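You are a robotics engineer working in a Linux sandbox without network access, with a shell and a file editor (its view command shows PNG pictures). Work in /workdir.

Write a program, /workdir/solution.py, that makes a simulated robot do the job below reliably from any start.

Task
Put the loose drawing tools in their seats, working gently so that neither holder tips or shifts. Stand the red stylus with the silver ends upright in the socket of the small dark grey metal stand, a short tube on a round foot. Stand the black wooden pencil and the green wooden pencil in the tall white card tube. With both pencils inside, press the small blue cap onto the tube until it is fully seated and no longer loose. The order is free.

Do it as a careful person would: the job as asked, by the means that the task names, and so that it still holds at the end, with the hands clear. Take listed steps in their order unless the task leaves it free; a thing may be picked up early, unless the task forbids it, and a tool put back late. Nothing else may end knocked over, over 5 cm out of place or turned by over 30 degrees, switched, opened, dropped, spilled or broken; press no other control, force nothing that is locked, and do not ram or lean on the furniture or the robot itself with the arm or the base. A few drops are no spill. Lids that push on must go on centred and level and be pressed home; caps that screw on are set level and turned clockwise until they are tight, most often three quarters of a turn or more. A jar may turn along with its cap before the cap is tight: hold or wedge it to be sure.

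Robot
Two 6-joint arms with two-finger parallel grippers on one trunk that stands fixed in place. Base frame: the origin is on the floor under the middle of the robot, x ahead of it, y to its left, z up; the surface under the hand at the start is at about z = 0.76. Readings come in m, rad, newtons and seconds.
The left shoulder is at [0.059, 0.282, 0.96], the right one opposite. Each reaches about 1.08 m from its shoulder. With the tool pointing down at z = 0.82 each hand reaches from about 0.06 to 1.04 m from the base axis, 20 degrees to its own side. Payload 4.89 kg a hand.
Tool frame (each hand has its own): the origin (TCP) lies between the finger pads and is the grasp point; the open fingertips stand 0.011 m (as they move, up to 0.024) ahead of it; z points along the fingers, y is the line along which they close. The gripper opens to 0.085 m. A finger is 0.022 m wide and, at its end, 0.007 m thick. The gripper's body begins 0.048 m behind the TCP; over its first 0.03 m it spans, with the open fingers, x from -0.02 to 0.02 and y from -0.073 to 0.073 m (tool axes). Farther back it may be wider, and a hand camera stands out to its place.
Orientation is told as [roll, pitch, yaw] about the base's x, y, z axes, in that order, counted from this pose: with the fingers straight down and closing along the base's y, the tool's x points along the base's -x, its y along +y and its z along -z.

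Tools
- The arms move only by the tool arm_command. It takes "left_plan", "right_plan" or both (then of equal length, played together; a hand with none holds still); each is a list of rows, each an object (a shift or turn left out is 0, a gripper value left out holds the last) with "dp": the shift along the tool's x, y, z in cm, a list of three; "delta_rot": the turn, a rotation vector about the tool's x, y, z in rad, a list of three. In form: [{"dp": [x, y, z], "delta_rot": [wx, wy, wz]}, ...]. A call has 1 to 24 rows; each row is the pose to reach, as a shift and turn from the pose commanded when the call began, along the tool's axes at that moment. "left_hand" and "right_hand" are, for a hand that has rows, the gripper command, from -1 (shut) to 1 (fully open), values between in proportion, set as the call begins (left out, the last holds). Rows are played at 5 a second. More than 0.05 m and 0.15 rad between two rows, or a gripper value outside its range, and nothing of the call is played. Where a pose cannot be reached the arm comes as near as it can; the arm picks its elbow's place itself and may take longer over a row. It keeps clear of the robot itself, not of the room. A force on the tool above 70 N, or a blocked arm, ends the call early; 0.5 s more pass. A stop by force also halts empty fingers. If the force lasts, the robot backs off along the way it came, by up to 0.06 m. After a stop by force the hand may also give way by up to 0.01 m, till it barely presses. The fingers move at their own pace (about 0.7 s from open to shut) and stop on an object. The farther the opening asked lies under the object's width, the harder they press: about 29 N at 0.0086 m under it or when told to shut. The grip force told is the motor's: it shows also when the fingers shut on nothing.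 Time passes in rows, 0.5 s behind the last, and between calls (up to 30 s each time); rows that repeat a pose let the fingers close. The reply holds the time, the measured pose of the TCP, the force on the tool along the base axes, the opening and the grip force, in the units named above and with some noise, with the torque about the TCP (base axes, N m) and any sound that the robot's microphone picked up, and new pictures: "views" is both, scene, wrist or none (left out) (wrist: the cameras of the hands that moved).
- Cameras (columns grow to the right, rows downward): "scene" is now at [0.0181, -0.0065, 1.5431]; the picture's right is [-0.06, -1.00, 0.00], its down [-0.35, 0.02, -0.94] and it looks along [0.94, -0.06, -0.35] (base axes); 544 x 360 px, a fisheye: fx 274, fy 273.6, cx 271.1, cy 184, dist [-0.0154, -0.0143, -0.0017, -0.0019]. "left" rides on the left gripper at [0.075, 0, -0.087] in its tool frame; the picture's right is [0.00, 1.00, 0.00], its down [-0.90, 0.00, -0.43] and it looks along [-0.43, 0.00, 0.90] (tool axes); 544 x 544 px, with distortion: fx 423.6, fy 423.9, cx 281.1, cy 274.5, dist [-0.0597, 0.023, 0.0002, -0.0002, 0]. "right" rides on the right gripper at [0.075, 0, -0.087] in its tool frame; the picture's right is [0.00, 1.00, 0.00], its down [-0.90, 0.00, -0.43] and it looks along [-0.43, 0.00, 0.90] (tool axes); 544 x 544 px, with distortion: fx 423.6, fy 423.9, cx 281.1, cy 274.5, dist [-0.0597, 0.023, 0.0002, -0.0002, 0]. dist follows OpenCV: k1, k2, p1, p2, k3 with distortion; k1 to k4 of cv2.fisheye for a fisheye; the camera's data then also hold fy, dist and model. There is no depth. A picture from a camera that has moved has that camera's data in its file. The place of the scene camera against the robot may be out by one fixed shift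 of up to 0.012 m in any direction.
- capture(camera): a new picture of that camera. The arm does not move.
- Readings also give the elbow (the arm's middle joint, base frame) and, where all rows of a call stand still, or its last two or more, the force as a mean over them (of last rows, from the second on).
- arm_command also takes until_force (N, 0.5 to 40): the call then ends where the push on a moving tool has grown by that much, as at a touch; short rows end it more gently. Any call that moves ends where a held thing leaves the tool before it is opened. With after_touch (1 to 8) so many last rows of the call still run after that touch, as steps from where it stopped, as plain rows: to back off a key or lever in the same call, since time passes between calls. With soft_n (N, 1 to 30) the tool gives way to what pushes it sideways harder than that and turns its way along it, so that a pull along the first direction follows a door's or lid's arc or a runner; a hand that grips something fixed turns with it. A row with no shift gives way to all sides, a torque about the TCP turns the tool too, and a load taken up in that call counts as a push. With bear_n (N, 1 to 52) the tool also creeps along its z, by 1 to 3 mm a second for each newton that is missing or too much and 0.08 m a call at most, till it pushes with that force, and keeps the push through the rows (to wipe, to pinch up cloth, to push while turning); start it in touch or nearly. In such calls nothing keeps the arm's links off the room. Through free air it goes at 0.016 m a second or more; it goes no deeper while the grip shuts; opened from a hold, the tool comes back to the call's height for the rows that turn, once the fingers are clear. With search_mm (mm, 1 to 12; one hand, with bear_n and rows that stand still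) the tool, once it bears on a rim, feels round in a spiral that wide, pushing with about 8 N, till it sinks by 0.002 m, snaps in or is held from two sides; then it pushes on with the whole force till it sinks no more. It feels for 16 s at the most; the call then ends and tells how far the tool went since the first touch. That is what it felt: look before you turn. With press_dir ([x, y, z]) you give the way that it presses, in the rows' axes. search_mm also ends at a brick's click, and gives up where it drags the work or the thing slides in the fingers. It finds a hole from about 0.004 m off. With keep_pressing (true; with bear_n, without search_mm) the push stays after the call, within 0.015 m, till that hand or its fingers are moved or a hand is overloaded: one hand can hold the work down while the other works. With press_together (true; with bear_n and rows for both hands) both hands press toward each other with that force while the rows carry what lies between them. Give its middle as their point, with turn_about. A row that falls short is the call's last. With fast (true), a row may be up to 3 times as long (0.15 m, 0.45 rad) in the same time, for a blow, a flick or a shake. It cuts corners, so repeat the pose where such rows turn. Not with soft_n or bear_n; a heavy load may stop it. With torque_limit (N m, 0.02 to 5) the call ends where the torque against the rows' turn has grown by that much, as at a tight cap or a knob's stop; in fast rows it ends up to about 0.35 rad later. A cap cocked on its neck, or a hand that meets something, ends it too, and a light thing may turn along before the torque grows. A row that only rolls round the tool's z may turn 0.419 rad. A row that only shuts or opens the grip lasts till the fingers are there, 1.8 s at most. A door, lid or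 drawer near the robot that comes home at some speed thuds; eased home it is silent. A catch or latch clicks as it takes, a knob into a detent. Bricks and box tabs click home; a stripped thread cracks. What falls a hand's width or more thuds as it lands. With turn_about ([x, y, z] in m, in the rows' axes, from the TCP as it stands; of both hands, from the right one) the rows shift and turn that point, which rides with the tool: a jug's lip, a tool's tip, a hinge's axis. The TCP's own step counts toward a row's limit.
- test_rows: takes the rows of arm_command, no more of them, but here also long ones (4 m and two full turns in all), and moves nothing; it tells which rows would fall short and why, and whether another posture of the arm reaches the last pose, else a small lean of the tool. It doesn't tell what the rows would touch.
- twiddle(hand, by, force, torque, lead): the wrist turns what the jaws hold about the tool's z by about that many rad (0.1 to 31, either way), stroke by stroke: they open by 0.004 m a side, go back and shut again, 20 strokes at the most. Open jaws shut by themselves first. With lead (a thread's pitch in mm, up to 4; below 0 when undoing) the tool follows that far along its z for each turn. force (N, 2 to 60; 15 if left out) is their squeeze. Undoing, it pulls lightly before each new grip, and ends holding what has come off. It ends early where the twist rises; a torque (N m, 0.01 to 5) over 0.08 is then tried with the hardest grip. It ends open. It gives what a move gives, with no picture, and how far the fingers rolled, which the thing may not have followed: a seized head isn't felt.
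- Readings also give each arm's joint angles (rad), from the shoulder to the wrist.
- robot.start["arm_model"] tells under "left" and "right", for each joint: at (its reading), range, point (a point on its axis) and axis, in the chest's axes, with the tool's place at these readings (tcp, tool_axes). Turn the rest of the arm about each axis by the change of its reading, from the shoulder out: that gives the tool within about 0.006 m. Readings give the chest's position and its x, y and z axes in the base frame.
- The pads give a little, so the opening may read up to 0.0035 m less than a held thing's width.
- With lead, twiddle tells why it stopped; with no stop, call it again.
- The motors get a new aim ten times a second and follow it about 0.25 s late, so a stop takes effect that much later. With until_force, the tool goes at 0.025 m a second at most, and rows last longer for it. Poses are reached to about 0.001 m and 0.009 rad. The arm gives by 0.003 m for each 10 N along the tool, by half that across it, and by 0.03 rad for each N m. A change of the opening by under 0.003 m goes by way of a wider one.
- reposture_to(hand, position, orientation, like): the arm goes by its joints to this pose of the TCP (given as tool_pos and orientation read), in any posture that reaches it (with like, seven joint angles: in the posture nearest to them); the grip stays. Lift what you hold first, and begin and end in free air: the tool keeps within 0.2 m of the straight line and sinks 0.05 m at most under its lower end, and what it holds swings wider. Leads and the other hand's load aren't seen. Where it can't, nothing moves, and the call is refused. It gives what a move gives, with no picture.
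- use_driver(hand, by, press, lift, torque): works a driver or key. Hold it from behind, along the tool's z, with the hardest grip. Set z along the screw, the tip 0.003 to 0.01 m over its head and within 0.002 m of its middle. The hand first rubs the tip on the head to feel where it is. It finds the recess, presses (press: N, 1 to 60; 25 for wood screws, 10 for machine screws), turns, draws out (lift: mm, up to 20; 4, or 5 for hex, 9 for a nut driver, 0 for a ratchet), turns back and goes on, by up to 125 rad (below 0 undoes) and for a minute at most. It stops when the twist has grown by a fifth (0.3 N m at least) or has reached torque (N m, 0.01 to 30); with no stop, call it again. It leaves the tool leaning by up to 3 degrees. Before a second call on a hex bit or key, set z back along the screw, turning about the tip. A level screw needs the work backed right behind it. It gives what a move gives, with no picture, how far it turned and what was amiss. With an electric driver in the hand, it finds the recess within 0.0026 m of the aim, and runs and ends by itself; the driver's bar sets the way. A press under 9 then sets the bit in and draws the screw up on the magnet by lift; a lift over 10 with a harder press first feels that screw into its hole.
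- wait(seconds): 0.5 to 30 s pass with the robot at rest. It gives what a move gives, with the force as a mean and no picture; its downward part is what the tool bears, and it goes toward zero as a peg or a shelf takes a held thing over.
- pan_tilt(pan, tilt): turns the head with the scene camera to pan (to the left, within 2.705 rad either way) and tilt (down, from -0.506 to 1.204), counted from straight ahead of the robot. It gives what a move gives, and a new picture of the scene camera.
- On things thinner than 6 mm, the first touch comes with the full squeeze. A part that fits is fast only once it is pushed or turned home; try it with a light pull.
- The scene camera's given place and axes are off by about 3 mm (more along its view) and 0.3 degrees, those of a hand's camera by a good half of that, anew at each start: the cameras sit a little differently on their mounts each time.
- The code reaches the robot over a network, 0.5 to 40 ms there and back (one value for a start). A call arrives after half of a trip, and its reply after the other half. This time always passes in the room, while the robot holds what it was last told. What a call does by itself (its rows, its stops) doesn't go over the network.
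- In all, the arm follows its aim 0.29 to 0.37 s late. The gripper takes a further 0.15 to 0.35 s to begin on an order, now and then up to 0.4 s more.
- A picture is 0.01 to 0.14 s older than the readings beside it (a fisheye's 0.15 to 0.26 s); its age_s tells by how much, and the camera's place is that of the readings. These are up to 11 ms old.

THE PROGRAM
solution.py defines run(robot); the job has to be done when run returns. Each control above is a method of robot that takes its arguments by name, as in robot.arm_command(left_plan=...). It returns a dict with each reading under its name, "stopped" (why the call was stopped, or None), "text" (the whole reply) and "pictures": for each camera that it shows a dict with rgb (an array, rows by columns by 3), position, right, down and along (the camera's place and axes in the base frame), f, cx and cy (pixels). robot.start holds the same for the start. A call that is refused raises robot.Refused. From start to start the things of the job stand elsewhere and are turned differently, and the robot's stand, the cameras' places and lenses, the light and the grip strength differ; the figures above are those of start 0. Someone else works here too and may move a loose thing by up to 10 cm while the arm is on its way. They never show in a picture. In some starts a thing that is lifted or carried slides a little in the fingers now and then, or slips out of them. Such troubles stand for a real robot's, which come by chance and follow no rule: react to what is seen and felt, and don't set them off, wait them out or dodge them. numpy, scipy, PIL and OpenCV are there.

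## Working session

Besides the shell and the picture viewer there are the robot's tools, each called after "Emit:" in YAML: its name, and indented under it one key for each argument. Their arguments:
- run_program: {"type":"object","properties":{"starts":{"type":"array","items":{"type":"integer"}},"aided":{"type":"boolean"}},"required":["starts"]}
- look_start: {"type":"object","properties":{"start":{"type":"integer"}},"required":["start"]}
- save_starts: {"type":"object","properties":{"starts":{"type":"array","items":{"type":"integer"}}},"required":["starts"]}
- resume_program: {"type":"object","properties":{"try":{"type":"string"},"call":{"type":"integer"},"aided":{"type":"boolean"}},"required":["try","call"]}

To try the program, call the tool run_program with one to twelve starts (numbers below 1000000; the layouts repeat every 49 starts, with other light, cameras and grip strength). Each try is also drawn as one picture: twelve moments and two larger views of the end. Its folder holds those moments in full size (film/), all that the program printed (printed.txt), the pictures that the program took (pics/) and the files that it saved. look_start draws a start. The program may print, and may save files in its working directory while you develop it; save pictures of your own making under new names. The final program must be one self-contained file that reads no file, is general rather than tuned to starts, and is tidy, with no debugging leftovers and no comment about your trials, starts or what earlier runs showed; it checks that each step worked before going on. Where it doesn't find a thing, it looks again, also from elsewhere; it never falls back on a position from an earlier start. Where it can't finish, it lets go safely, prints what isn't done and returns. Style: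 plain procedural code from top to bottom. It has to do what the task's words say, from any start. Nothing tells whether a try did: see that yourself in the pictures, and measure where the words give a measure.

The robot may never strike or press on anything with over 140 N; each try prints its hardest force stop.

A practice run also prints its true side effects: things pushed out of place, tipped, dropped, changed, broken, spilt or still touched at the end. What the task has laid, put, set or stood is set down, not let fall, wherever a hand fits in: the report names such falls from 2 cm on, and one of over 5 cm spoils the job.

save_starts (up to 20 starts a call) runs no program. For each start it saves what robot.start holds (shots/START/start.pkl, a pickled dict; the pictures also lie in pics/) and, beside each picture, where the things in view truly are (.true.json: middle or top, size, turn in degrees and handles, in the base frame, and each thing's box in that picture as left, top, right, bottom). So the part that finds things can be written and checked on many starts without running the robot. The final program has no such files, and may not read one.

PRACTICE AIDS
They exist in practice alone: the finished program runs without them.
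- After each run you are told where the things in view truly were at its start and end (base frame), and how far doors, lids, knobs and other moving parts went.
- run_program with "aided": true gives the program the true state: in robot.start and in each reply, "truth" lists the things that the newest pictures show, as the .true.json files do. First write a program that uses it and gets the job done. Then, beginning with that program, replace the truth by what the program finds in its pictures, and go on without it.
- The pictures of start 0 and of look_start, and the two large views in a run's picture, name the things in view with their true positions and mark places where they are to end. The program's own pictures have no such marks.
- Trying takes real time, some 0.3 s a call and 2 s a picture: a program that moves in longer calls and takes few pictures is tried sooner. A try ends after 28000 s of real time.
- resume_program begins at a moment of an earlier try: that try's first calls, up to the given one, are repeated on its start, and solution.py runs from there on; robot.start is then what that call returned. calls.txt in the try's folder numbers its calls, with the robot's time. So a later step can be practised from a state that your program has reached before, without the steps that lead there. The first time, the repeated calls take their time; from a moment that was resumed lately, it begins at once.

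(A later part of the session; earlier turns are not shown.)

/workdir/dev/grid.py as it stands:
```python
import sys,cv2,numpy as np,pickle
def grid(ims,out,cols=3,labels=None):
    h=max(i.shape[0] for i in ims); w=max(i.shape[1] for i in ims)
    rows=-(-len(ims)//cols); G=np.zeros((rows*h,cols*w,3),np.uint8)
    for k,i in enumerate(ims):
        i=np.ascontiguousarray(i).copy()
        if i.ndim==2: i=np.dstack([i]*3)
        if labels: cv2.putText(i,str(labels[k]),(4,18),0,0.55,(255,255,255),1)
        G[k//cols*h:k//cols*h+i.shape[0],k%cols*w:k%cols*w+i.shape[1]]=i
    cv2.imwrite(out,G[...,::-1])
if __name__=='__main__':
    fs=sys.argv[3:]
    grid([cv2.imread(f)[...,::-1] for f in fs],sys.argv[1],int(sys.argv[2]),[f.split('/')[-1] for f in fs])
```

```bash
cd /workdir && cat dev/p2_motion.py dev/p1b_tmp.py dev/exp6run.py
```

```text
def pose_of(cell, hand):
    """The tool's measured pose."""
    angles = cell.reply[hand + "_orientation"]
    return np.array(cell.reply[hand + "_tool_pos"]), Rotation.from_euler("xyz", angles).as_matrix() @ TOOL_DOWN


def joints_of(cell, hand):
    return np.delete(cell.reply[hand + "_joint angles"], 2)


def opening_of(cell, hand):
    return cell.reply[hand + "_grip_width"]


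# ---------------------------------------------------------------- keeping clear

def hand_balls(opening, load):
    """Balls (x, y, z, radius) in the tool frame that cover the hand and its load; the first
    twelve are the finger pads."""
    half, reach = opening / 2, finger_reach(opening)
    balls = [(x, side * (half + 0.004), reach - back, 0.007)
             for side in (1, -1) for x in (0.006, -0.006) for back in (0.006, 0.018, 0.03)]
    for side in (1, -1):
        balls += [(0, side * (half + 0.013), reach - 0.046, 0.018),
                  (0, side * (0.03 + half / 2), reach - 0.064, 0.019),
                  (0, side * (0.046 + half / 5), -0.06, 0.02), (0, side * 0.022, -0.078, 0.026)]
    balls += [(0.082, 0, -0.1, 0.024), (0.052, 0, -0.116, 0.012), (-0.044, 0, -0.094, 0.024),
              (-0.044, 0, -0.11, 0.022)]
    balls += [(0, 0, z, 0.045) for z in (-0.12, -0.15, -0.18, -0.21, -0.24, -0.265)]
    if load is not None:
        along = np.linspace(0, load.kind.length, 12)[:, None]
        balls += [(*point, load.kind.radius) for point in load.point - along * load.axis]
    return np.array(balls)


def arm_balls(hand, q, opening, load=None):
    """Centres (one row per posture) and radii of balls that cover a whole arm, hand first."""
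    arm, balls = arm_frames(hand, q), hand_balls(opening, load)
    centres, radii = [arm.tcp[:, None] + np.einsum("nij,kj->nki", arm.axes, balls[:, :3])], [balls[:, 3]]
    aside = WRIST_OFFSET * arm.inward
    for start, end, radius, count in ((arm.knuckle, arm.wrist + aside - 0.02 * arm.link, 0.045, 4),
                                      (arm.wrist + aside, arm.wrist - 0.02 * arm.inward, 0.048, 5),
                                      (arm.wrist, arm.elbow, 0.052, 10), (arm.elbow, arm.elbow + aside, 0.07, 3),
                                      (arm.elbow + aside, arm_base(hand) + aside, 0.063, 8)):
        centres.append(start[:, None] + np.linspace(0, 1, count)[:, None] * (end - start)[:, None])
        radii.append(np.full(count, radius))
    return np.concatenate(centres, 1), np.concatenate(radii)


def posts(cell, ignore):
    """What stands on the table, as upright cylinders (x, y, radius, top)."""
    rows = [(9.0, 0.0, 0.0, TABLE)]
    for name, thing in cell.things.items():
        if name in ignore or thing is None:
            continue
        if thing.kind.shape == "rod":
            points = thing.point - np.linspace(0, thing.kind.length, 16)[:, None] * thing.axis
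            rows += [(x, y, 0.006, z + 0.005) for x, y, z in points]
        else:
            rows += [(*thing.point[:2], radius, TABLE + top) for radius, top in thing.kind.outline]
    return np.array(rows)


def clearance(cell, hand, q, opening, load=None, ignore=(), low=False):
    """The smallest gap between an arm in these postures and its surroundings. With low, the
    fingers and their load may come down to the table."""
    centres, radii = arm_balls(hand, q, opening, load)
    rows = posts(cell, ignore)
    across = np.linalg.norm(centres[:, :, None, :2] - rows[:, :2], axis=-1) - rows[:, 2]
    gaps = np.hypot(np.maximum(across, 0), np.maximum(centres[:, :, None, 2] - rows[:, 3], 0)).min(-1)
    height = centres[..., 2] - TABLE
    ground = np.hypot(table_lookup(cell.clutter_distance, centres), np.maximum(height - CLUTTER_HEIGHT, 0))
    ground = np.minimum(ground, height)
    if low:
        near_tcp = np.linalg.norm(centres[0] - arm_frames(hand, q).tcp[0], axis=-1) < 0.04
        ground[:, near_tcp | (radii < 0.01)] = np.inf
    return (np.minimum(np.minimum(gaps, ground), CEILING - centres[..., 2]) - radii).min()


def arm_gap(cell, hand, q, opening, load=None):
    """The smallest gap between an arm in these postures and the other arm where it is now."""
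    other = OTHER[hand]
    centres, radii = arm_balls(hand, q, opening, load)
    (fixed,), fixed_radii = arm_balls(other, joints_of(cell, other), opening_of(cell, other), cell.load[other])
    return (np.linalg.norm(centres[:, :, None] - fixed, axis=-1) - radii[:, None] - fixed_radii).min()


def postures(hand, poses):
    """Joint angles along straight lines through these poses, or None if the arm can't follow."""
    fine = poses[:1] + [pose for a, b in zip(poses, poses[1:]) for pose in straight(a, b, 0.03)]
    q = []
    for pose in fine[::-1]:
        q.insert(0, solve_arm(hand, pose))
        if q[0] is None:
            return None
    return np.array(q) if len(q) == 1 or np.abs(np.diff(q, axis=0)).max() < 0.6 else None


def strain(q):
    """A cost that grows as postures come near a straight elbow or a joint's end."""
    return np.maximum(0.4 - np.minimum(q - JOINT_LOW, JOINT_HIGH - q).min(0), 0).sum()


def route(cell, hand, goal, opening):
    """A clear way through joint space to the goal posture: the shortest of a fan of ways that
    raise or draw in the arm first. None if there is none."""
    start, load = joints_of(cell, hand), cell.load[hand]
    rise, fold = np.array([0, -1, 0, -1, 0, 0]), np.array([0, -1, 1, 0, 0, 0])
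    lifts = [a * rise + b * fold for a, b in ((0, 0), (0.15, 0), (0.3, 0), (0.45, 0), (0.2, 0.3), (0.15, 0.6))]
    ways = [np.clip([start + a, goal + b], JOINT_LOW - 0.03, JOINT_HIGH + 0.03) for a in lifts for b in lifts]
    ways = sorted((np.vstack([start, way, goal]) for way in ways),
                  key=lambda way: np.linalg.norm(np.diff(way, axis=0), axis=1).sum())
    best, best_gap = None, 0.006
    for way in ways:
        q = np.vstack([np.linspace(a, b, int(np.abs(b - a).max() / 0.04) + 2) for a, b in zip(way, way[1:])])
        tcp = arm_frames(hand, q).tcp
        from_ends = np.minimum(np.linalg.norm(tcp - tcp[0], axis=1), np.linalg.norm(tcp - tcp[-1], axis=1))
        gap = min(clearance(cell, hand, q, opening, load), arm_gap(cell, hand, q[::2], opening, load) - 0.02)
        if gap > best_gap:
            best, best_gap = q, gap
        if gap > 0.015 and (from_ends.max() < 0.08 or clearance(cell, hand, q[from_ends >= 0.08], opening, load) > 0.045):
            return q
    return best


# ---------------------------------------------------------------- moving

def play(cell, hand, poses, opening=None, **limits):
    """Command these poses as rows. Returns why the motion was stopped, or None."""
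    if opening is not None:
        limits[hand + "_hand"] = 2 * opening / FULL_OPENING - 1
    for first in range(0, len(poses), 24):
        part, (place, axes) = poses[first:first + 24], cell.aim[hand]
        rows = [{"dp": (100 * axes.T @ (p - place)).tolist(),
                 "delta_rot": Rotation.from_matrix(axes.T @ r).as_rotvec().tolist()} for p, r in part]
        cell.reply = cell.robot.arm_command(**{hand + "_plan": rows}, **limits)
        cell.heard += str(cell.reply.get("heard", ""))
        now = pose_of(cell, hand)
        if cell.reply["stopped"]:
            way = [cell.aim[hand]] + part
            way = way[:1] + [pose for a, b in zip(way, way[1:]) for pose in straight(a, b, 0.0005, 0.005)]
            cell.aim[hand] = min(way, key=lambda pose: pose_gap(pose, now))
            return cell.reply["stopped"]
        cell.aim[hand] = part[-1]
        if "until_force" not in limits and pose_gap(part[-1], now) > 0.025:
            return "the arm fell short"
    return None


def pose_gap(a, b):
    return np.linalg.norm(a[0] - b[0]) + 0.2 * Rotation.from_matrix(a[1].T @ b[1]).magnitude()


def paced(poses, step):
    """Rows picked from a finely spaced way: at most a step apart, and easing out at the end."""
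    places, axes = np.array([pose[0] for pose in poses]), np.array([pose[1] for pose in poses])
    turns = Rotation.from_matrix(axes[:-1].transpose(0, 2, 1) @ axes[1:]).as_rotvec()
    effort = np.maximum(np.linalg.norm(np.diff(places, axis=0), axis=1) / step, np.linalg.norm(turns, axis=1) / 0.13)
    progress = np.concatenate([[0], np.cumsum(effort + 1e-9)])
    tail = [0, 0.03, 0.12, 0.35, 0.8] if step > 0.005 else [0]
    rows = []
    for left in np.concatenate([tail, np.arange(tail[-1] + 0.9, progress[-1])])[::-1]:
        if left < progress[-1]:
            at = np.interp(progress[-1] - left, progress, np.arange(len(poses)))
            i = min(int(at), len(poses) - 2)
            rows.append((places[i] + (at - i) * (places[i + 1] - places[i]), axes[i] @ turn((at - i) * turns[i])))
    return rows


def glide(cell, hand, goal, step=0.025, **limits):
    """Move the tool in a straight line. Returns why it was stopped, or None."""
    return play(cell, hand, paced([cell.aim[hand]] + straight(cell.aim[hand], goal, 0.02), step), **limits)


def travel(cell, hand, goal, opening=None):
    """Move the tool to a pose by a clear way; the other arm makes room if it must."""
    posture, width = solve_arm(hand, goal), max(opening or 0, opening_of(cell, hand))
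    way = None if posture is None else route(cell, hand, posture, width)
    if way is None and posture is not None and cell.load[OTHER[hand]] is None and goal is not PARK[hand]:
        park(cell, OTHER[hand])
        way = route(cell, hand, posture, width)
    if way is None:
        raise Trouble(f"there is no clear way for the {hand} arm")
    arm = arm_frames(hand, way)
    stopped = play(cell, hand, paced([cell.aim[hand]] + list(zip(arm.tcp, arm.axes))[1:], 0.04), opening)
    if stopped:
        raise Trouble(f"the {hand} arm was stopped on its way: {stopped}")


def park(cell, hand):
    if pose_gap(cell.aim[hand], PARK[hand]) > 0.01:
        travel(cell, hand, PARK[hand])


def set_fingers(cell, hand, opening):
    play(cell, hand, [cell.aim[hand]] * 5, opening)
    for _ in range(3):
        before = opening_of(cell, hand)
        play(cell, hand, [cell.aim[hand]])
        if abs(opening_of(cell, hand) - before) < 0.0008:
            break


def trim(cell, hand, point, goal, tolerance):
    """Nudge the tool until the point that rides on it reads within a tolerance of the goal."""
    for _ in range(5):
        place, axes = pose_of(cell, hand)
        error = goal - place - axes @ point
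        if np.all(np.abs(error) <= tolerance):
            return
        play(cell, hand, [shifted(cell.aim[hand], np.clip(0.8 * error, -0.004, 0.004))])


def camera_pose(target, distance, azimuth, lean, spin):
    """The tool pose from which its camera faces a target, leaning from straight down."""
    facing = tool_axes(azimuth, lean, spin)
    axes = facing @ turn([0, CAMERA_LEAN, 0])
    return np.asarray(target) - distance * facing[:, 2] - axes @ CAMERA_PLACE, axes

CLUTTER_HEIGHT=0.07
PARK={hand:(np.array([0.42,0.7*side,1.2]),tool_axes(0.6*side,0)) for hand,side in SIDE.items()}
def table_lookup(m,c): return np.full(c.shape[:-1],9.0)
SURVEY = [((0.68, 0.45), 0.47, 0, 10, 0), ((0.97, 0.42), 0.5, 0, 28, 0), ((0.97, 0.1), 0.5, -20, 28, 0),
          ((0.7, 0.1), 0.45, 0, 5, 90), ((0.72, 0.3), 0.42, 0, 10, -90), ((0.7, 0.22), 0.4, 0, 15, -150)]
def survey_poses(hand):
    s=SIDE[hand]
    return [camera_pose((x,s*y,TABLE),dist,*np.radians([s*az,lean,s*spin])) for (x,y),dist,az,lean,spin in SURVEY]
def run(robot):
    cell=SimpleNamespace(robot=robot,reply=robot.start,things={},load={'left':None,'right':None},heard='',clutter_distance=None)
    cell.aim={h:pose_of(cell,h) for h in SIDE}
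    for hand in ('left','right'):
        park(cell,OTHER[hand])
        for p in survey_poses(hand):
            travel(cell,hand,p); robot.capture(camera=hand)
            print(hand,cell.reply['time'],np.round(1000*(pose_of(cell,hand)[0]-p[0]),1))
```

Emit:
run_program:
  starts: [0,1,2,3,4,5,6,7,9,10,11,12]

```text
start 0: the program ran to its end; ended at 53 s after 28 calls; force stops 0; side effects: none; picture: runs/010_start0/film.png
truly, at the start (base frame, m): stylus middle [0.779, 0.188, 0.765], turned 109.0 degrees; stylus stand top [1.018, 0.007, 0.768], turned 140.0 degrees; drawing pencil middle [0.72, 0.373, 0.764], turned 60.0 degrees; pencil tube top [0.716, -0.046, 0.764], turned -65.0 degrees; drawing pencil middle [0.93, 0.269, 0.764], turned 24.0 degrees; card tube middle [0.716, -0.046, 0.86], turned -65.0 degrees; blue cap middle [0.67, -0.2, 0.765], turned -90.0 degrees
truly, at the end (base frame, m): stylus middle [0.779, 0.188, 0.765], turned 109.0 degrees; stylus stand top [1.018, 0.007, 0.768], turned 140.0 degrees; drawing pencil middle [0.72, 0.373, 0.764], turned 60.0 degrees; pencil tube top [0.716, -0.046, 0.764], turned -65.0 degrees; drawing pencil middle [0.93, 0.269, 0.764], turned 24.0 degrees; card tube middle [0.716, -0.046, 0.86], turned -65.0 degrees; blue cap middle [0.67, -0.2, 0.765], turned -90.0 degrees; computer mouse middle [0.925, -0.36, 0.779], turned 6.0 degrees
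left 6.8 [-0.3  0.6 -0.1]
left 9.2 [-0.   0.1  0.6]
left 12.1 [-0.2  0.5 -0. ]
left 15.6 [-0.3 -0.3 -0. ]
left 22.7 [-0.2  0.1  0.1]
left 25.8 [-0.1 -0.4  0.4]
right 34.1 [ 0.2 -0.1  0.2]
right 36.4 [ 0.1  0.5 -0. ]
right 39.3 [-0.5  0.3 -0. ]
right 42.9 [0.2 0.2 0.2]
right 49.9 [-0.3  0.1  0.3]
right 53.0 [-0.2  0.1 -0.1]

start 1: the program ran to its end; ended at 52 s after 28 calls; force stops 0; side effects: none; picture: runs/010_start1/film.png
truly, at the start (base frame, m): stylus middle [0.733, -0.081, 0.765], turned -105.0 degrees; stylus stand top [0.965, 0.13, 0.768], turned 4.0 degrees; drawing pencil middle [0.875, 0.205, 0.764], turned -64.0 degrees; pencil tube top [0.544, -0.41, 0.764], turned -89.0 degrees; drawing pencil middle [0.643, 0.226, 0.764], turned 79.0 degrees; card tube middle [0.544, -0.41, 0.86], turned -89.0 degrees; blue cap middle [0.62, -0.25, 0.765], turned -90.0 degrees
truly, at the end (base frame, m): stylus middle [0.733, -0.081, 0.765], turned -105.0 degrees; stylus stand top [0.965, 0.13, 0.768], turned 4.0 degrees; drawing pencil middle [0.875, 0.205, 0.764], turned -64.0 degrees; pencil tube top [0.544, -0.41, 0.764], turned -89.0 degrees; drawing pencil middle [0.643, 0.226, 0.764], turned 79.0 degrees; card tube middle [0.544, -0.41, 0.86], turned -89.0 degrees; blue cap middle [0.62, -0.25, 0.765], turned -90.0 degrees; computer mouse middle [0.875, -0.41, 0.779], turned 6.0 degrees
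truly, parts that move: trackpad slides from 0 (shut) to 1 (open) mm: -0 at the start, -0 to -0 on the way, -0 at the end
left 6.8 [ 0.  -0.4 -0.2]
left 9.0 [-0.5 -0.2 -0.3]
left 11.9 [ 0.2 -0.7 -0.5]
left 15.4 [ 0.3 -1.1  0.4]
left 22.3 [-0.3  0.1 -0. ]
left 25.4 [ 0.2  0.3 -1.2]
right 33.5 [ 0.5 -0.8  0.1]
right 35.8 [-0.6 -0.9  1. ]
right 38.7 [-0.   0.2 -0.6]
right 42.2 [ 0.6 -0.1 -0.4]
right 49.1 [ 0.4 -0.2  0.3]
right 52.2 [-0.3  0.1 -0.2]

start 2: the program ran to its end; ended at 53 s after 28 calls; force stops 0; side effects: none; picture: runs/010_start2/film.png
truly, at the start (base frame, m): stylus middle [0.689, -0.01, 0.765], turned 121.0 degrees; stylus stand top [0.955, 0.178, 0.768], turned -13.0 degrees; drawing pencil middle [0.607, 0.202, 0.764], turned -106.0 degrees; pencil tube top [0.923, -0.105, 0.764], turned -67.0 degrees; drawing pencil middle [0.775, 0.237, 0.764], turned -65.0 degrees; card tube middle [0.923, -0.105, 0.86], turned -67.0 degrees; blue cap middle [0.67, -0.25, 0.765], turned -90.0 degrees
truly, at the end (base frame, m): stylus middle [0.689, -0.01, 0.765], turned 121.0 degrees; stylus stand top [0.955, 0.178, 0.768], turned -13.0 degrees; drawing pencil middle [0.607, 0.202, 0.764], turned -106.0 degrees; pencil tube top [0.923, -0.105, 0.764], turned -67.0 degrees; drawing pencil middle [0.775, 0.237, 0.764], turned -65.0 degrees; card tube middle [0.923, -0.105, 0.86], turned -67.0 degrees; blue cap middle [0.67, -0.25, 0.765], turned -90.0 degrees
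left 6.8 [-0.1  0.2  0.1]
left 9.1 [-0.3 -0.3 -0.4]
left 12.0 [-0.6  0.1  0.2]
left 15.5 [-0.1 -0.6 -0.2]
left 22.6 [ 0.1  0.1 -0. ]
left 25.7 [-0.5 -0.2 -0.2]
right 34.0 [ 0.2  0.  -0.5]
right 36.3 [0.2 0.  0.2]
right 39.2 [ 0.3 -0.5  0.1]
right 42.7 [-0.3 -0.   0.4]
right 49.7 [-0.   0.2 -0.1]
right 52.8 [-0.2 -0.1 -0.2]

start 3: the program ran to its end; ended at 53 s after 28 calls; force stops 0; side effects: none; picture: runs/010_start3/film.png
truly, at the start (base frame, m): stylus middle [0.556, -0.035, 0.765], turned 129.0 degrees; stylus stand top [0.786, 0.003, 0.768], turned 47.0 degrees; drawing pencil middle [0.614, 0.266, 0.764], turned -137.0 degrees; pencil tube top [0.605, -0.298, 0.764], turned 16.0 degrees; drawing pencil middle [0.774, 0.341, 0.764], turned -116.0 degrees; card tube middle [0.605, -0.298, 0.86], turned 16.0 degrees; blue cap middle [0.57, -0.2, 0.765], turned -90.0 degrees; stylus stand middle [0.786, 0.003, 0.785], turned 47.0 degrees
truly, at the end (base frame, m): stylus middle [0.556, -0.035, 0.765], turned 129.0 degrees; stylus stand top [0.786, 0.003, 0.768], turned 47.0 degrees; drawing pencil middle [0.614, 0.266, 0.764], turned -137.0 degrees; pencil tube top [0.605, -0.298, 0.764], turned 16.0 degrees; drawing pencil middle [0.774, 0.341, 0.764], turned -116.0 degrees; card tube middle [0.605, -0.298, 0.86], turned 16.0 degrees; blue cap middle [0.57, -0.2, 0.765], turned -90.0 degrees; computer mouse middle [0.825, -0.36, 0.779], turned 6.0 degrees; stylus stand middle [0.786, 0.003, 0.785], turned 47.0 degrees
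truly, parts that move: left ctrl key slides from 0 (shut) to 1 (open) mm: -0 at the start, -0 to -0 on the way, -0 at the end; trackpad slides from 0 (shut) to 1 (open) mm: -0 at the start, -0 to -0 on the way, -0 at the end; fn key slides from 0 (shut) to 1 (open) mm: -0 at the start, -0 to -0 on the way, -0 at the end; left alt key slides from 0 (shut) to 1 (open) mm: -0 at the start, -0 to -0 on the way, -0 at the end; left shift key slides from 0 (shut) to 1 (open) mm: -0 at the start, -0 to -0 on the way, -0 at the end; right arrow key slides from 0 (shut) to 1 (open) mm: -0 at the start, -0 to -0 on the way, -0 at the end; down arrow key slides from 0 (shut) to 1 (open) mm: -0 at the start, -0 to -0 on the way, -0 at the end; left arrow key slides from 0 (shut) to 1 (open) mm: -0 at the start, -0 to -0 on the way, -0 at the end
left 7.0 [-0.3  0.   0.7]
left 9.2 [-0.8  0.3 -0.5]
left 12.1 [-0.8 -0.1 -0.1]
left 15.6 [ 0.7  0.8 -0.5]
left 22.6 [-0.2 -0.4  0.6]
left 25.7 [-0.1 -0.1  1. ]
right 33.8 [0.7 1.1 0.3]
right 36.1 [0.5 0.7 0.8]
right 39.0 [ 0.8 -0.1 -0.1]
right 42.5 [0.8 0.8 0.5]
right 49.4 [ 0.4  0.4 -0.2]
right 52.5 [0.3 0.6 0.2]

start 4: the program ran to its end; ended at 52 s after 28 calls; force stops 0; side effects: none; picture: runs/010_start4/film.png
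truly, at the start (base frame, m): stylus middle [0.938, -0.016, 0.765], turned 39.0 degrees; stylus stand top [0.863, 0.227, 0.768], turned -37.0 degrees; drawing pencil middle [0.645, 0.397, 0.764], turned -92.0 degrees; pencil tube top [0.651, -0.416, 0.764], turned -175.0 degrees; drawing pencil middle [0.761, 0.447, 0.764], turned -39.0 degrees; card tube middle [0.651, -0.416, 0.86], turned -175.0 degrees; blue cap middle [0.62, -0.25, 0.765], turned -90.0 degrees
truly, at the end (base frame, m): stylus middle [0.938, -0.016, 0.765], turned 39.0 degrees; stylus stand top [0.863, 0.227, 0.768], turned -37.0 degrees; drawing pencil middle [0.645, 0.397, 0.764], turned -92.0 degrees; pencil tube top [0.651, -0.416, 0.764], turned -175.0 degrees; drawing pencil middle [0.761, 0.447, 0.764], turned -39.0 degrees; card tube middle [0.651, -0.416, 0.86], turned -175.0 degrees; blue cap middle [0.62, -0.25, 0.765], turned -90.0 degrees; computer mouse middle [0.875, -0.41, 0.779], turned 6.0 degrees
truly, parts that move: trackpad slides from 0 (shut) to 1 (open) mm: -0 at the start, -0 to -0 on the way, -0 at the end
left 6.2 [0.9 0.5 1.6]
left 8.5 [-0.5 -0.1  0.5]
left 11.4 [-1.2 -1.3  0.8]
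left 15.0 [1.3 0.2 0.4]
left 22.1 [-0.4  0.9  0.1]
left 25.2 [ 0.7 -0.5 -0.4]
right 33.4 [-0.7  0.9 -0.1]
right 35.8 [ 0.9  0.8 -0.4]
right 38.7 [ 2.6 -1.3  0.7]
right 42.2 [ 0.2 -0.3  0.2]
right 49.2 [-1.   0.3  0.4]
right 52.3 [-0.1  1.5 -1.1]

start 5: the program ran to its end; ended at 52 s after 28 calls; force stops 0; side effects: none; picture: runs/010_start5/film.png
truly, at the start (base frame, m): stylus middle [0.821, 0.287, 0.765], turned -52.0 degrees; stylus stand top [0.935, -0.063, 0.768], turned -110.0 degrees; drawing pencil middle [0.892, 0.094, 0.764], turned -19.0 degrees; pencil tube top [0.986, -0.273, 0.764], turned -39.0 degrees; drawing pencil middle [0.819, 0.5, 0.764], turned 120.0 degrees; card tube middle [0.986, -0.273, 0.86], turned -39.0 degrees; blue cap middle [0.67, -0.25, 0.765], turned -90.0 degrees
truly, at the end (base frame, m): stylus middle [0.821, 0.287, 0.765], turned -52.0 degrees; stylus stand top [0.935, -0.063, 0.768], turned -110.0 degrees; drawing pencil middle [0.892, 0.094, 0.764], turned -19.0 degrees; pencil tube top [0.986, -0.273, 0.764], turned -39.0 degrees; drawing pencil middle [0.819, 0.5, 0.764], turned 120.0 degrees; card tube middle [0.986, -0.273, 0.86], turned -39.0 degrees; blue cap middle [0.67, -0.25, 0.765], turned -90.0 degrees; computer mouse middle [0.925, -0.41, 0.779], turned 6.0 degrees
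left 7.2 [-0.2  1.1  0. ]
left 9.4 [0.5 0.1 0.3]
left 12.3 [-0.3 -0.6 -0.6]
left 15.8 [-0.1  0.2  0.2]
left 22.6 [ 0.5 -0.6 -0.7]
left 25.7 [-0.2 -0.3  0.1]
right 33.8 [0.3 0.7 0.1]
right 36.1 [-1.   0.1  0.4]
right 38.9 [-0.1 -0.5 -0.2]
right 42.4 [ 0.2 -0.3  0.7]
right 49.3 [ 0.3 -0.4 -0.3]
right 52.3 [ 0.2 -0.5 -0.1]

start 6: the program ran to its end; ended at 52 s after 28 calls; force stops 0; side effects: none; picture: runs/010_start6/film.png
truly, at the start (base frame, m): stylus middle [0.709, 0.074, 0.765], turned -146.0 degrees; stylus stand top [0.816, 0.119, 0.768], turned -179.0 degrees; drawing pencil middle [0.712, 0.233, 0.764], turned 81.0 degrees; pencil tube top [0.603, 0.029, 0.764], turned -47.0 degrees; drawing pencil middle [0.792, 0.256, 0.764], turned -69.0 degrees; card tube middle [0.603, 0.029, 0.86], turned -47.0 degrees; blue cap middle [0.57, -0.2, 0.765], turned -90.0 degrees
truly, at the end (base frame, m): stylus middle [0.709, 0.074, 0.765], turned -146.0 degrees; stylus stand top [0.816, 0.119, 0.768], turned -179.0 degrees; drawing pencil middle [0.712, 0.233, 0.764], turned 81.0 degrees; pencil tube top [0.603, 0.029, 0.764], turned -47.0 degrees; drawing pencil middle [0.792, 0.256, 0.764], turned -69.0 degrees; card tube middle [0.603, 0.029, 0.86], turned -47.0 degrees; blue cap middle [0.57, -0.2, 0.765], turned -90.0 degrees; computer mouse middle [0.825, -0.36, 0.779], turned 6.0 degrees
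truly, parts that move: left ctrl key slides from 0 (shut) to 1 (open) mm: -0 at the start, -0 to -0 on the way, -0 at the end; trackpad slides from 0 (shut) to 1 (open) mm: -0 at the start, -0 to -0 on the way, -0 at the end; fn key slides from 0 (shut) to 1 (open) mm: -0 at the start, -0 to -0 on the way, -0 at the end; left alt key slides from 0 (shut) to 1 (open) mm: -0 at the start, -0 to -0 on the way, -0 at the end; left shift key slides from 0 (shut) to 1 (open) mm: -0 at the start, -0 to -0 on the way, -0 at the end; right arrow key slides from 0 (shut) to 1 (open) mm: -0 at the start, -0 to -0 on the way, -0 at the end; down arrow key slides from 0 (shut) to 1 (open) mm: -0 at the start, -0 to -0 on the way, -0 at the end; left arrow key slides from 0 (shut) to 1 (open) mm: -0 at the start, -0 to -0 on the way, -0 at the end
left 6.6 [-1.2  0.1 -0.1]
left 8.9 [0.3 0.6 0.2]
left 11.8 [0.1 0.4 0.8]
left 15.3 [-0.5 -0.1 -0.2]
left 22.3 [-0.   1.3  0.1]
left 25.4 [-0.5 -0.1 -0.5]
right 33.6 [-0.6 -0.2 -0.4]
right 35.9 [ 0.4 -0.1  0.1]
right 38.8 [ 0.4 -0.4 -0.1]
right 42.3 [0.4 0.6 0.6]
right 49.3 [-0.  -0.2  0.2]
right 52.4 [ 0.1  0.  -0.5]

start 7: the program ran to its end; ended at 53 s after 28 calls; force stops 0; side effects: none; picture: runs/010_start7/film.png
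truly, at the start (base frame, m): stylus middle [0.723, 0.175, 0.765], turned 99.0 degrees; stylus stand top [0.789, 0.072, 0.768], turned -99.0 degrees; drawing pencil middle [0.611, 0.025, 0.764], turned 110.0 degrees; pencil tube top [0.549, -0.276, 0.764], turned -83.0 degrees; drawing pencil middle [0.593, 0.315, 0.764], turned 124.0 degrees; card tube middle [0.549, -0.276, 0.86], turned -83.0 degrees; blue cap middle [0.62, -0.3, 0.765], turned -90.0 degrees; stylus stand middle [0.789, 0.072, 0.785], turned -99.0 degrees
truly, at the end (base frame, m): stylus middle [0.723, 0.175, 0.765], turned 99.0 degrees; stylus stand top [0.789, 0.072, 0.768], turned -99.0 degrees; drawing pencil middle [0.611, 0.025, 0.764], turned 110.0 degrees; pencil tube top [0.549, -0.276, 0.764], turned -83.0 degrees; drawing pencil middle [0.593, 0.315, 0.764], turned 124.0 degrees; card tube middle [0.549, -0.276, 0.86], turned -83.0 degrees; blue cap middle [0.62, -0.3, 0.765], turned -90.0 degrees; computer mouse middle [0.875, -0.46, 0.779], turned 6.0 degrees; stylus stand middle [0.789, 0.072, 0.785], turned -99.0 degrees
truly, parts that move: trackpad slides from 0 (shut) to 1 (open) mm: -0 at the start, -0 to -0 on the way, -0 at the end
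left 6.9 [-0.5  0.2 -0.3]
left 9.2 [-0.6 -0.1  0.3]
left 12.2 [-0.1  1.  -0. ]
left 15.7 [ 0.2  0.1 -0.3]
left 22.7 [ 0.5 -0.3  0.4]
left 25.9 [0.5 0.3 0.1]
right 34.1 [0.9 0.9 0.2]
right 36.4 [ 0.3 -0.3  0.7]
right 39.4 [-0.1 -0.1 -0.1]
right 42.9 [ 0.5 -0.3 -0.1]
right 49.9 [0.6 0.7 0.5]
right 53.0 [0.2 0.4 0.8]

start 9: the program ran to its end; ended at 52 s after 28 calls; force stops 0; side effects: none; picture: runs/010_start9/film.png
truly, at the start (base frame, m): stylus middle [0.831, 0.119, 0.765], turned 3.0 degrees; stylus stand top [0.712, -0.085, 0.768], turned 164.0 degrees; drawing pencil middle [0.706, 0.349, 0.764], turned 26.0 degrees; pencil tube top [0.889, -0.266, 0.764], turned -141.0 degrees; drawing pencil middle [0.798, 0.245, 0.764], turned 154.0 degrees; card tube middle [0.889, -0.266, 0.86], turned -141.0 degrees; blue cap middle [0.67, -0.25, 0.765], turned -90.0 degrees; stylus stand middle [0.712, -0.085, 0.785], turned 164.0 degrees
truly, at the end (base frame, m): stylus middle [0.831, 0.119, 0.765], turned 3.0 degrees; stylus stand top [0.712, -0.085, 0.768], turned 164.0 degrees; drawing pencil middle [0.706, 0.349, 0.764], turned 26.0 degrees; pencil tube top [0.889, -0.266, 0.764], turned -141.0 degrees; drawing pencil middle [0.798, 0.245, 0.764], turned 154.0 degrees; card tube middle [0.889, -0.266, 0.86], turned -141.0 degrees; blue cap middle [0.67, -0.25, 0.765], turned -90.0 degrees; stylus stand middle [0.712, -0.085, 0.785], turned 164.0 degrees
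left 6.4 [-0.9  0.4  1.5]
left 8.7 [-0.1  0.2  0.4]
left 11.6 [ 0.4  0.4 -0.6]
left 15.2 [0.3 0.4 1.6]
left 22.1 [-0.   0.7  0.1]
left 25.2 [-1.3 -0.5 -0.2]
right 33.5 [ 0.8 -0.7 -2. ]
right 35.8 [1.2 0.7 0.5]
right 38.7 [ 0.8 -0.6  1.4]
right 42.2 [ 0.5  0.6 -0.4]
right 49.1 [-0.3  0.2 -0.4]
right 52.4 [-0.5 -0.1 -0.2]

start 10: the program ran to its end; ended at 52 s after 28 calls; force stops 0; side effects: none; picture: runs/010_start10/film.png
truly, at the start (base frame, m): stylus middle [0.859, -0.097, 0.765], turned -137.0 degrees; stylus stand top [0.966, 0.248, 0.768], turned 41.0 degrees; drawing pencil middle [0.782, 0.261, 0.764], turned 133.0 degrees; pencil tube top [0.679, -0.435, 0.764], turned 118.0 degrees; drawing pencil middle [0.763, 0.456, 0.764], turned -99.0 degrees; card tube middle [0.679, -0.435, 0.86], turned 118.0 degrees; blue cap middle [0.62, -0.25, 0.765], turned -90.0 degrees; computer mouse middle [0.875, -0.41, 0.779], turned 6.0 degrees
truly, at the end (base frame, m): stylus middle [0.859, -0.097, 0.765], turned -137.0 degrees; stylus stand top [0.966, 0.248, 0.768], turned 41.0 degrees; drawing pencil middle [0.782, 0.261, 0.764], turned 133.0 degrees; pencil tube top [0.679, -0.435, 0.764], turned 118.0 degrees; drawing pencil middle [0.763, 0.456, 0.764], turned -99.0 degrees; card tube middle [0.679, -0.435, 0.86], turned 118.0 degrees; blue cap middle [0.62, -0.25, 0.765], turned -90.0 degrees; computer mouse middle [0.875, -0.41, 0.779], turned 6.0 degrees
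truly, parts that move: trackpad slides from 0 (shut) to 1 (open) mm: -0 at the start, -0 to -0 on the way, -0 at the end
left 6.8 [-0.7 -0.4 -0.7]
left 9.0 [ 0.4 -0.4 -0. ]
left 11.9 [-0.2 -0.3 -0.6]
left 15.3 [-0.4 -0.5 -0.2]
left 22.4 [0.3 0.3 0.1]
left 25.5 [-0.   0.5  0.1]
right 33.6 [-0.3  0.1 -0.1]
right 35.9 [ 0.6 -0.1 -0.1]
right 38.8 [-0.   0.3  0.5]
right 42.2 [ 0.7 -0.2  0.4]
right 49.1 [ 0.5 -0.4 -0.1]
right 52.2 [0.5 0.2 0.2]

start 11: the program ran to its end; ended at 51 s after 28 calls; force stops 0; side effects: none; picture: runs/010_start11/film.png
truly, at the start (base frame, m): stylus middle [0.627, 0.141, 0.765], turned 112.0 degrees; stylus stand top [0.965, 0.187, 0.768], turned 107.0 degrees; drawing pencil middle [0.582, 0.514, 0.764], turned 145.0 degrees; pencil tube top [0.719, -0.247, 0.764], turned -117.0 degrees; drawing pencil middle [0.758, 0.22, 0.764], turned -104.0 degrees; card tube middle [0.719, -0.247, 0.86], turned -117.0 degrees; blue cap middle [0.62, -0.2, 0.765], turned -90.0 degrees
truly, at the end (base frame, m): stylus middle [0.627, 0.141, 0.765], turned 112.0 degrees; stylus stand top [0.965, 0.187, 0.768], turned 107.0 degrees; drawing pencil middle [0.582, 0.514, 0.764], turned 145.0 degrees; pencil tube top [0.719, -0.247, 0.764], turned -117.0 degrees; drawing pencil middle [0.758, 0.22, 0.764], turned -104.0 degrees; card tube middle [0.719, -0.247, 0.86], turned -117.0 degrees; blue cap middle [0.62, -0.2, 0.765], turned -90.0 degrees; computer mouse middle [0.875, -0.36, 0.779], turned 6.0 degrees
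left 6.3 [ 0.1  0.2 -0.6]
left 8.5 [-0.   0.2 -0.2]
left 11.4 [-1.1 -0.3 -0.4]
left 14.8 [ 0.6 -0.4 -0.4]
left 21.7 [0.3 0.3 0.5]
left 24.7 [-0.5  0.7 -0.4]
right 32.8 [-0.1  0.2  0.7]
right 35.0 [-0.3 -0.1  0.8]
right 37.8 [0.9 0.4 1.6]
right 41.2 [ 0.1 -0.2  0.6]
right 48.1 [0.1 0.1 0.1]
right 51.1 [ 0.7  0.  -0.4]

start 12: the program ran to its end; ended at 52 s after 28 calls; force stops 0; side effects: none; picture: runs/010_start12/film.png
truly, at the start (base frame, m): stylus middle [0.626, -0.106, 0.765], turned 47.0 degrees; stylus stand top [0.905, -0.026, 0.768], turned 20.0 degrees; drawing pencil middle [0.655, 0.128, 0.764], turned -98.0 degrees; pencil tube top [0.869, -0.224, 0.764], turned 134.0 degrees; drawing pencil middle [0.707, 0.439, 0.764], turned 166.0 degrees; card tube middle [0.869, -0.224, 0.86], turned 134.0 degrees; blue cap middle [0.62, -0.3, 0.765], turned -90.0 degrees
truly, at the end (base frame, m): stylus middle [0.626, -0.106, 0.765], turned 47.0 degrees; stylus stand top [0.905, -0.026, 0.768], turned 20.0 degrees; drawing pencil middle [0.655, 0.128, 0.764], turned -98.0 degrees; pencil tube top [0.869, -0.224, 0.764], turned 134.0 degrees; drawing pencil middle [0.707, 0.439, 0.764], turned 166.0 degrees; card tube middle [0.869, -0.224, 0.86], turned 134.0 degrees; blue cap middle [0.62, -0.3, 0.765], turned -90.0 degrees; computer mouse middle [0.875, -0.46, 0.779], turned 6.0 degrees
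truly, parts that move: trackpad slides from 0 (shut) to 1 (open) mm: -0 at the start, -0 to -0 on the way, -0 at the end
left 7.0 [0.6 0.  0.5]
left 9.2 [ 0.1 -0.2  0.2]
left 12.1 [ 1.1 -0.9  0.7]
left 15.6 [ 0.1 -0.2 -0.6]
left 22.5 [ 0.3  0.4 -0.6]
left 25.6 [ 0.3 -0.3  0. ]
right 33.8 [0.7 1.4 0.1]
right 36.0 [ 1.6 -0.5  0.2]
right 38.9 [1.4 0.3 1.1]
right 42.4 [-0.3  0.9 -0.1]
right 49.3 [ 0.1 -0.3  1. ]
right 52.4 [-1.   0.3  0.2]
```

```bash
cd /workdir && ls runs/010_start0 runs/010_start0/pics && cat runs/010_start0/pics/*left.json | head -60 && python3 dev/grid.py viz/sv0.png 4 runs/010_start0/pics/*.png
```

```text
runs/010_start0:
calls.txt
film
film.png
pics
printed.txt
solution.py

runs/010_start0/pics:
000_left.json
000_left.png
000_right.json
000_right.png
000_scene.json
000_scene.png
004_left.json
004_left.png
006_left.json
006_left.png
009_left.json
009_left.png
011_left.json
011_left.png
015_left.json
015_left.png
017_left.json
017_left.png
021_right.json
021_right.png
024_right.json
024_right.png
026_right.json
026_right.png
029_right.json
029_right.png
033_right.json
033_right.png
035_right.json
035_right.png
{"position": [0.4476, 0.2812, 1.2045], "right": [0.0007, 1.0, -0.0002], "down": [0.9033, -0.0006, 0.4289], "along": [0.4289, -0.0005, -0.9033], "f": 423.6, "cx": 281.1, "cy": 274.5, "fy": 423.9, "dist": [-0.0597, 0.023, 0.0002, -0.0002, 0], "model": "radial", "age_s": 0.041}{"position": [0.599, 0.4503, 1.2224], "right": [0.0037, 1.0, -0.0026], "down": [0.9849, -0.0031, 0.1733], "along": [0.1733, -0.0032, -0.9849], "f": 423.6, "cx": 281.1, "cy": 274.5, "fy": 423.9, "dist": [-0.0597, 0.023, 0.0002, -0.0002, 0], "model": "radial", "age_s": 0.037}{"position": [0.7359, 0.42, 1.2014], "right": [0.0033, 1.0, 0.0016], "down": [0.8826, -0.0036, 0.47],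 "along": [0.4701, -0.0002, -0.8826], "f": 423.6, "cx": 281.1, "cy": 274.5, "fy": 423.9, "dist": [-0.0597, 0.023, 0.0002, -0.0002, 0], "model": "radial", "age_s": 0.042}{"position": [0.7498, 0.1806, 1.2007], "right": [0.3421, 0.9397, -0.0034], "down": [0.8296, -0.3003, 0.4706], "along": [0.4412, -0.1638, -0.8823], "f": 423.6, "cx": 281.1, "cy": 274.5, "fy": 423.9, "dist": [-0.0597, 0.023, 0.0002, -0.0002, 0], "model": "radial", "age_s": 0.025}{"position": [0.6609, 0.0987, 1.208], "right": [0.9962, 0.0005, 0.0866], "down": [0.0005, -1.0, 0.0008], "along": [0.0866, -0.0007, -0.9962], "f": 423.6, "cx": 281.1, "cy": 274.5, "fy": 423.9, "dist": [-0.0597, 0.023, 0.0002, -0.0002, 0], "model": "radial", "age_s": 0.033}{"position": [0.6478, 0.2998, 1.1733], "right": [-0.9856, 0.0017, -0.1691], "down": [0.0018, 1.0, -0.0006], "along": [0.1691, -0.001, -0.9856], "f": 423.6, "cx": 281.1, "cy": 274.5, "fy": 423.9, "dist": [-0.0597, 0.023, 0.0002, -0.0002, 0], "model": "radial", "age_s": 0.04}{"position": [0.5973, 0.2192, 1.1463], "right": [-0.4826, -0.8665, -0.1271], "down": [-0.8386, 0.4991, -0.2185], "along": [0.2528, 0.0011, -0.9675], "f": 423.6, "cx": 281.1, "cy": 274.5, "fy": 423.9, "dist": [-0.0597, 0.023, 0.0002, -0.0002, 0], "model": "radial", "age_s": 0.024}
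```

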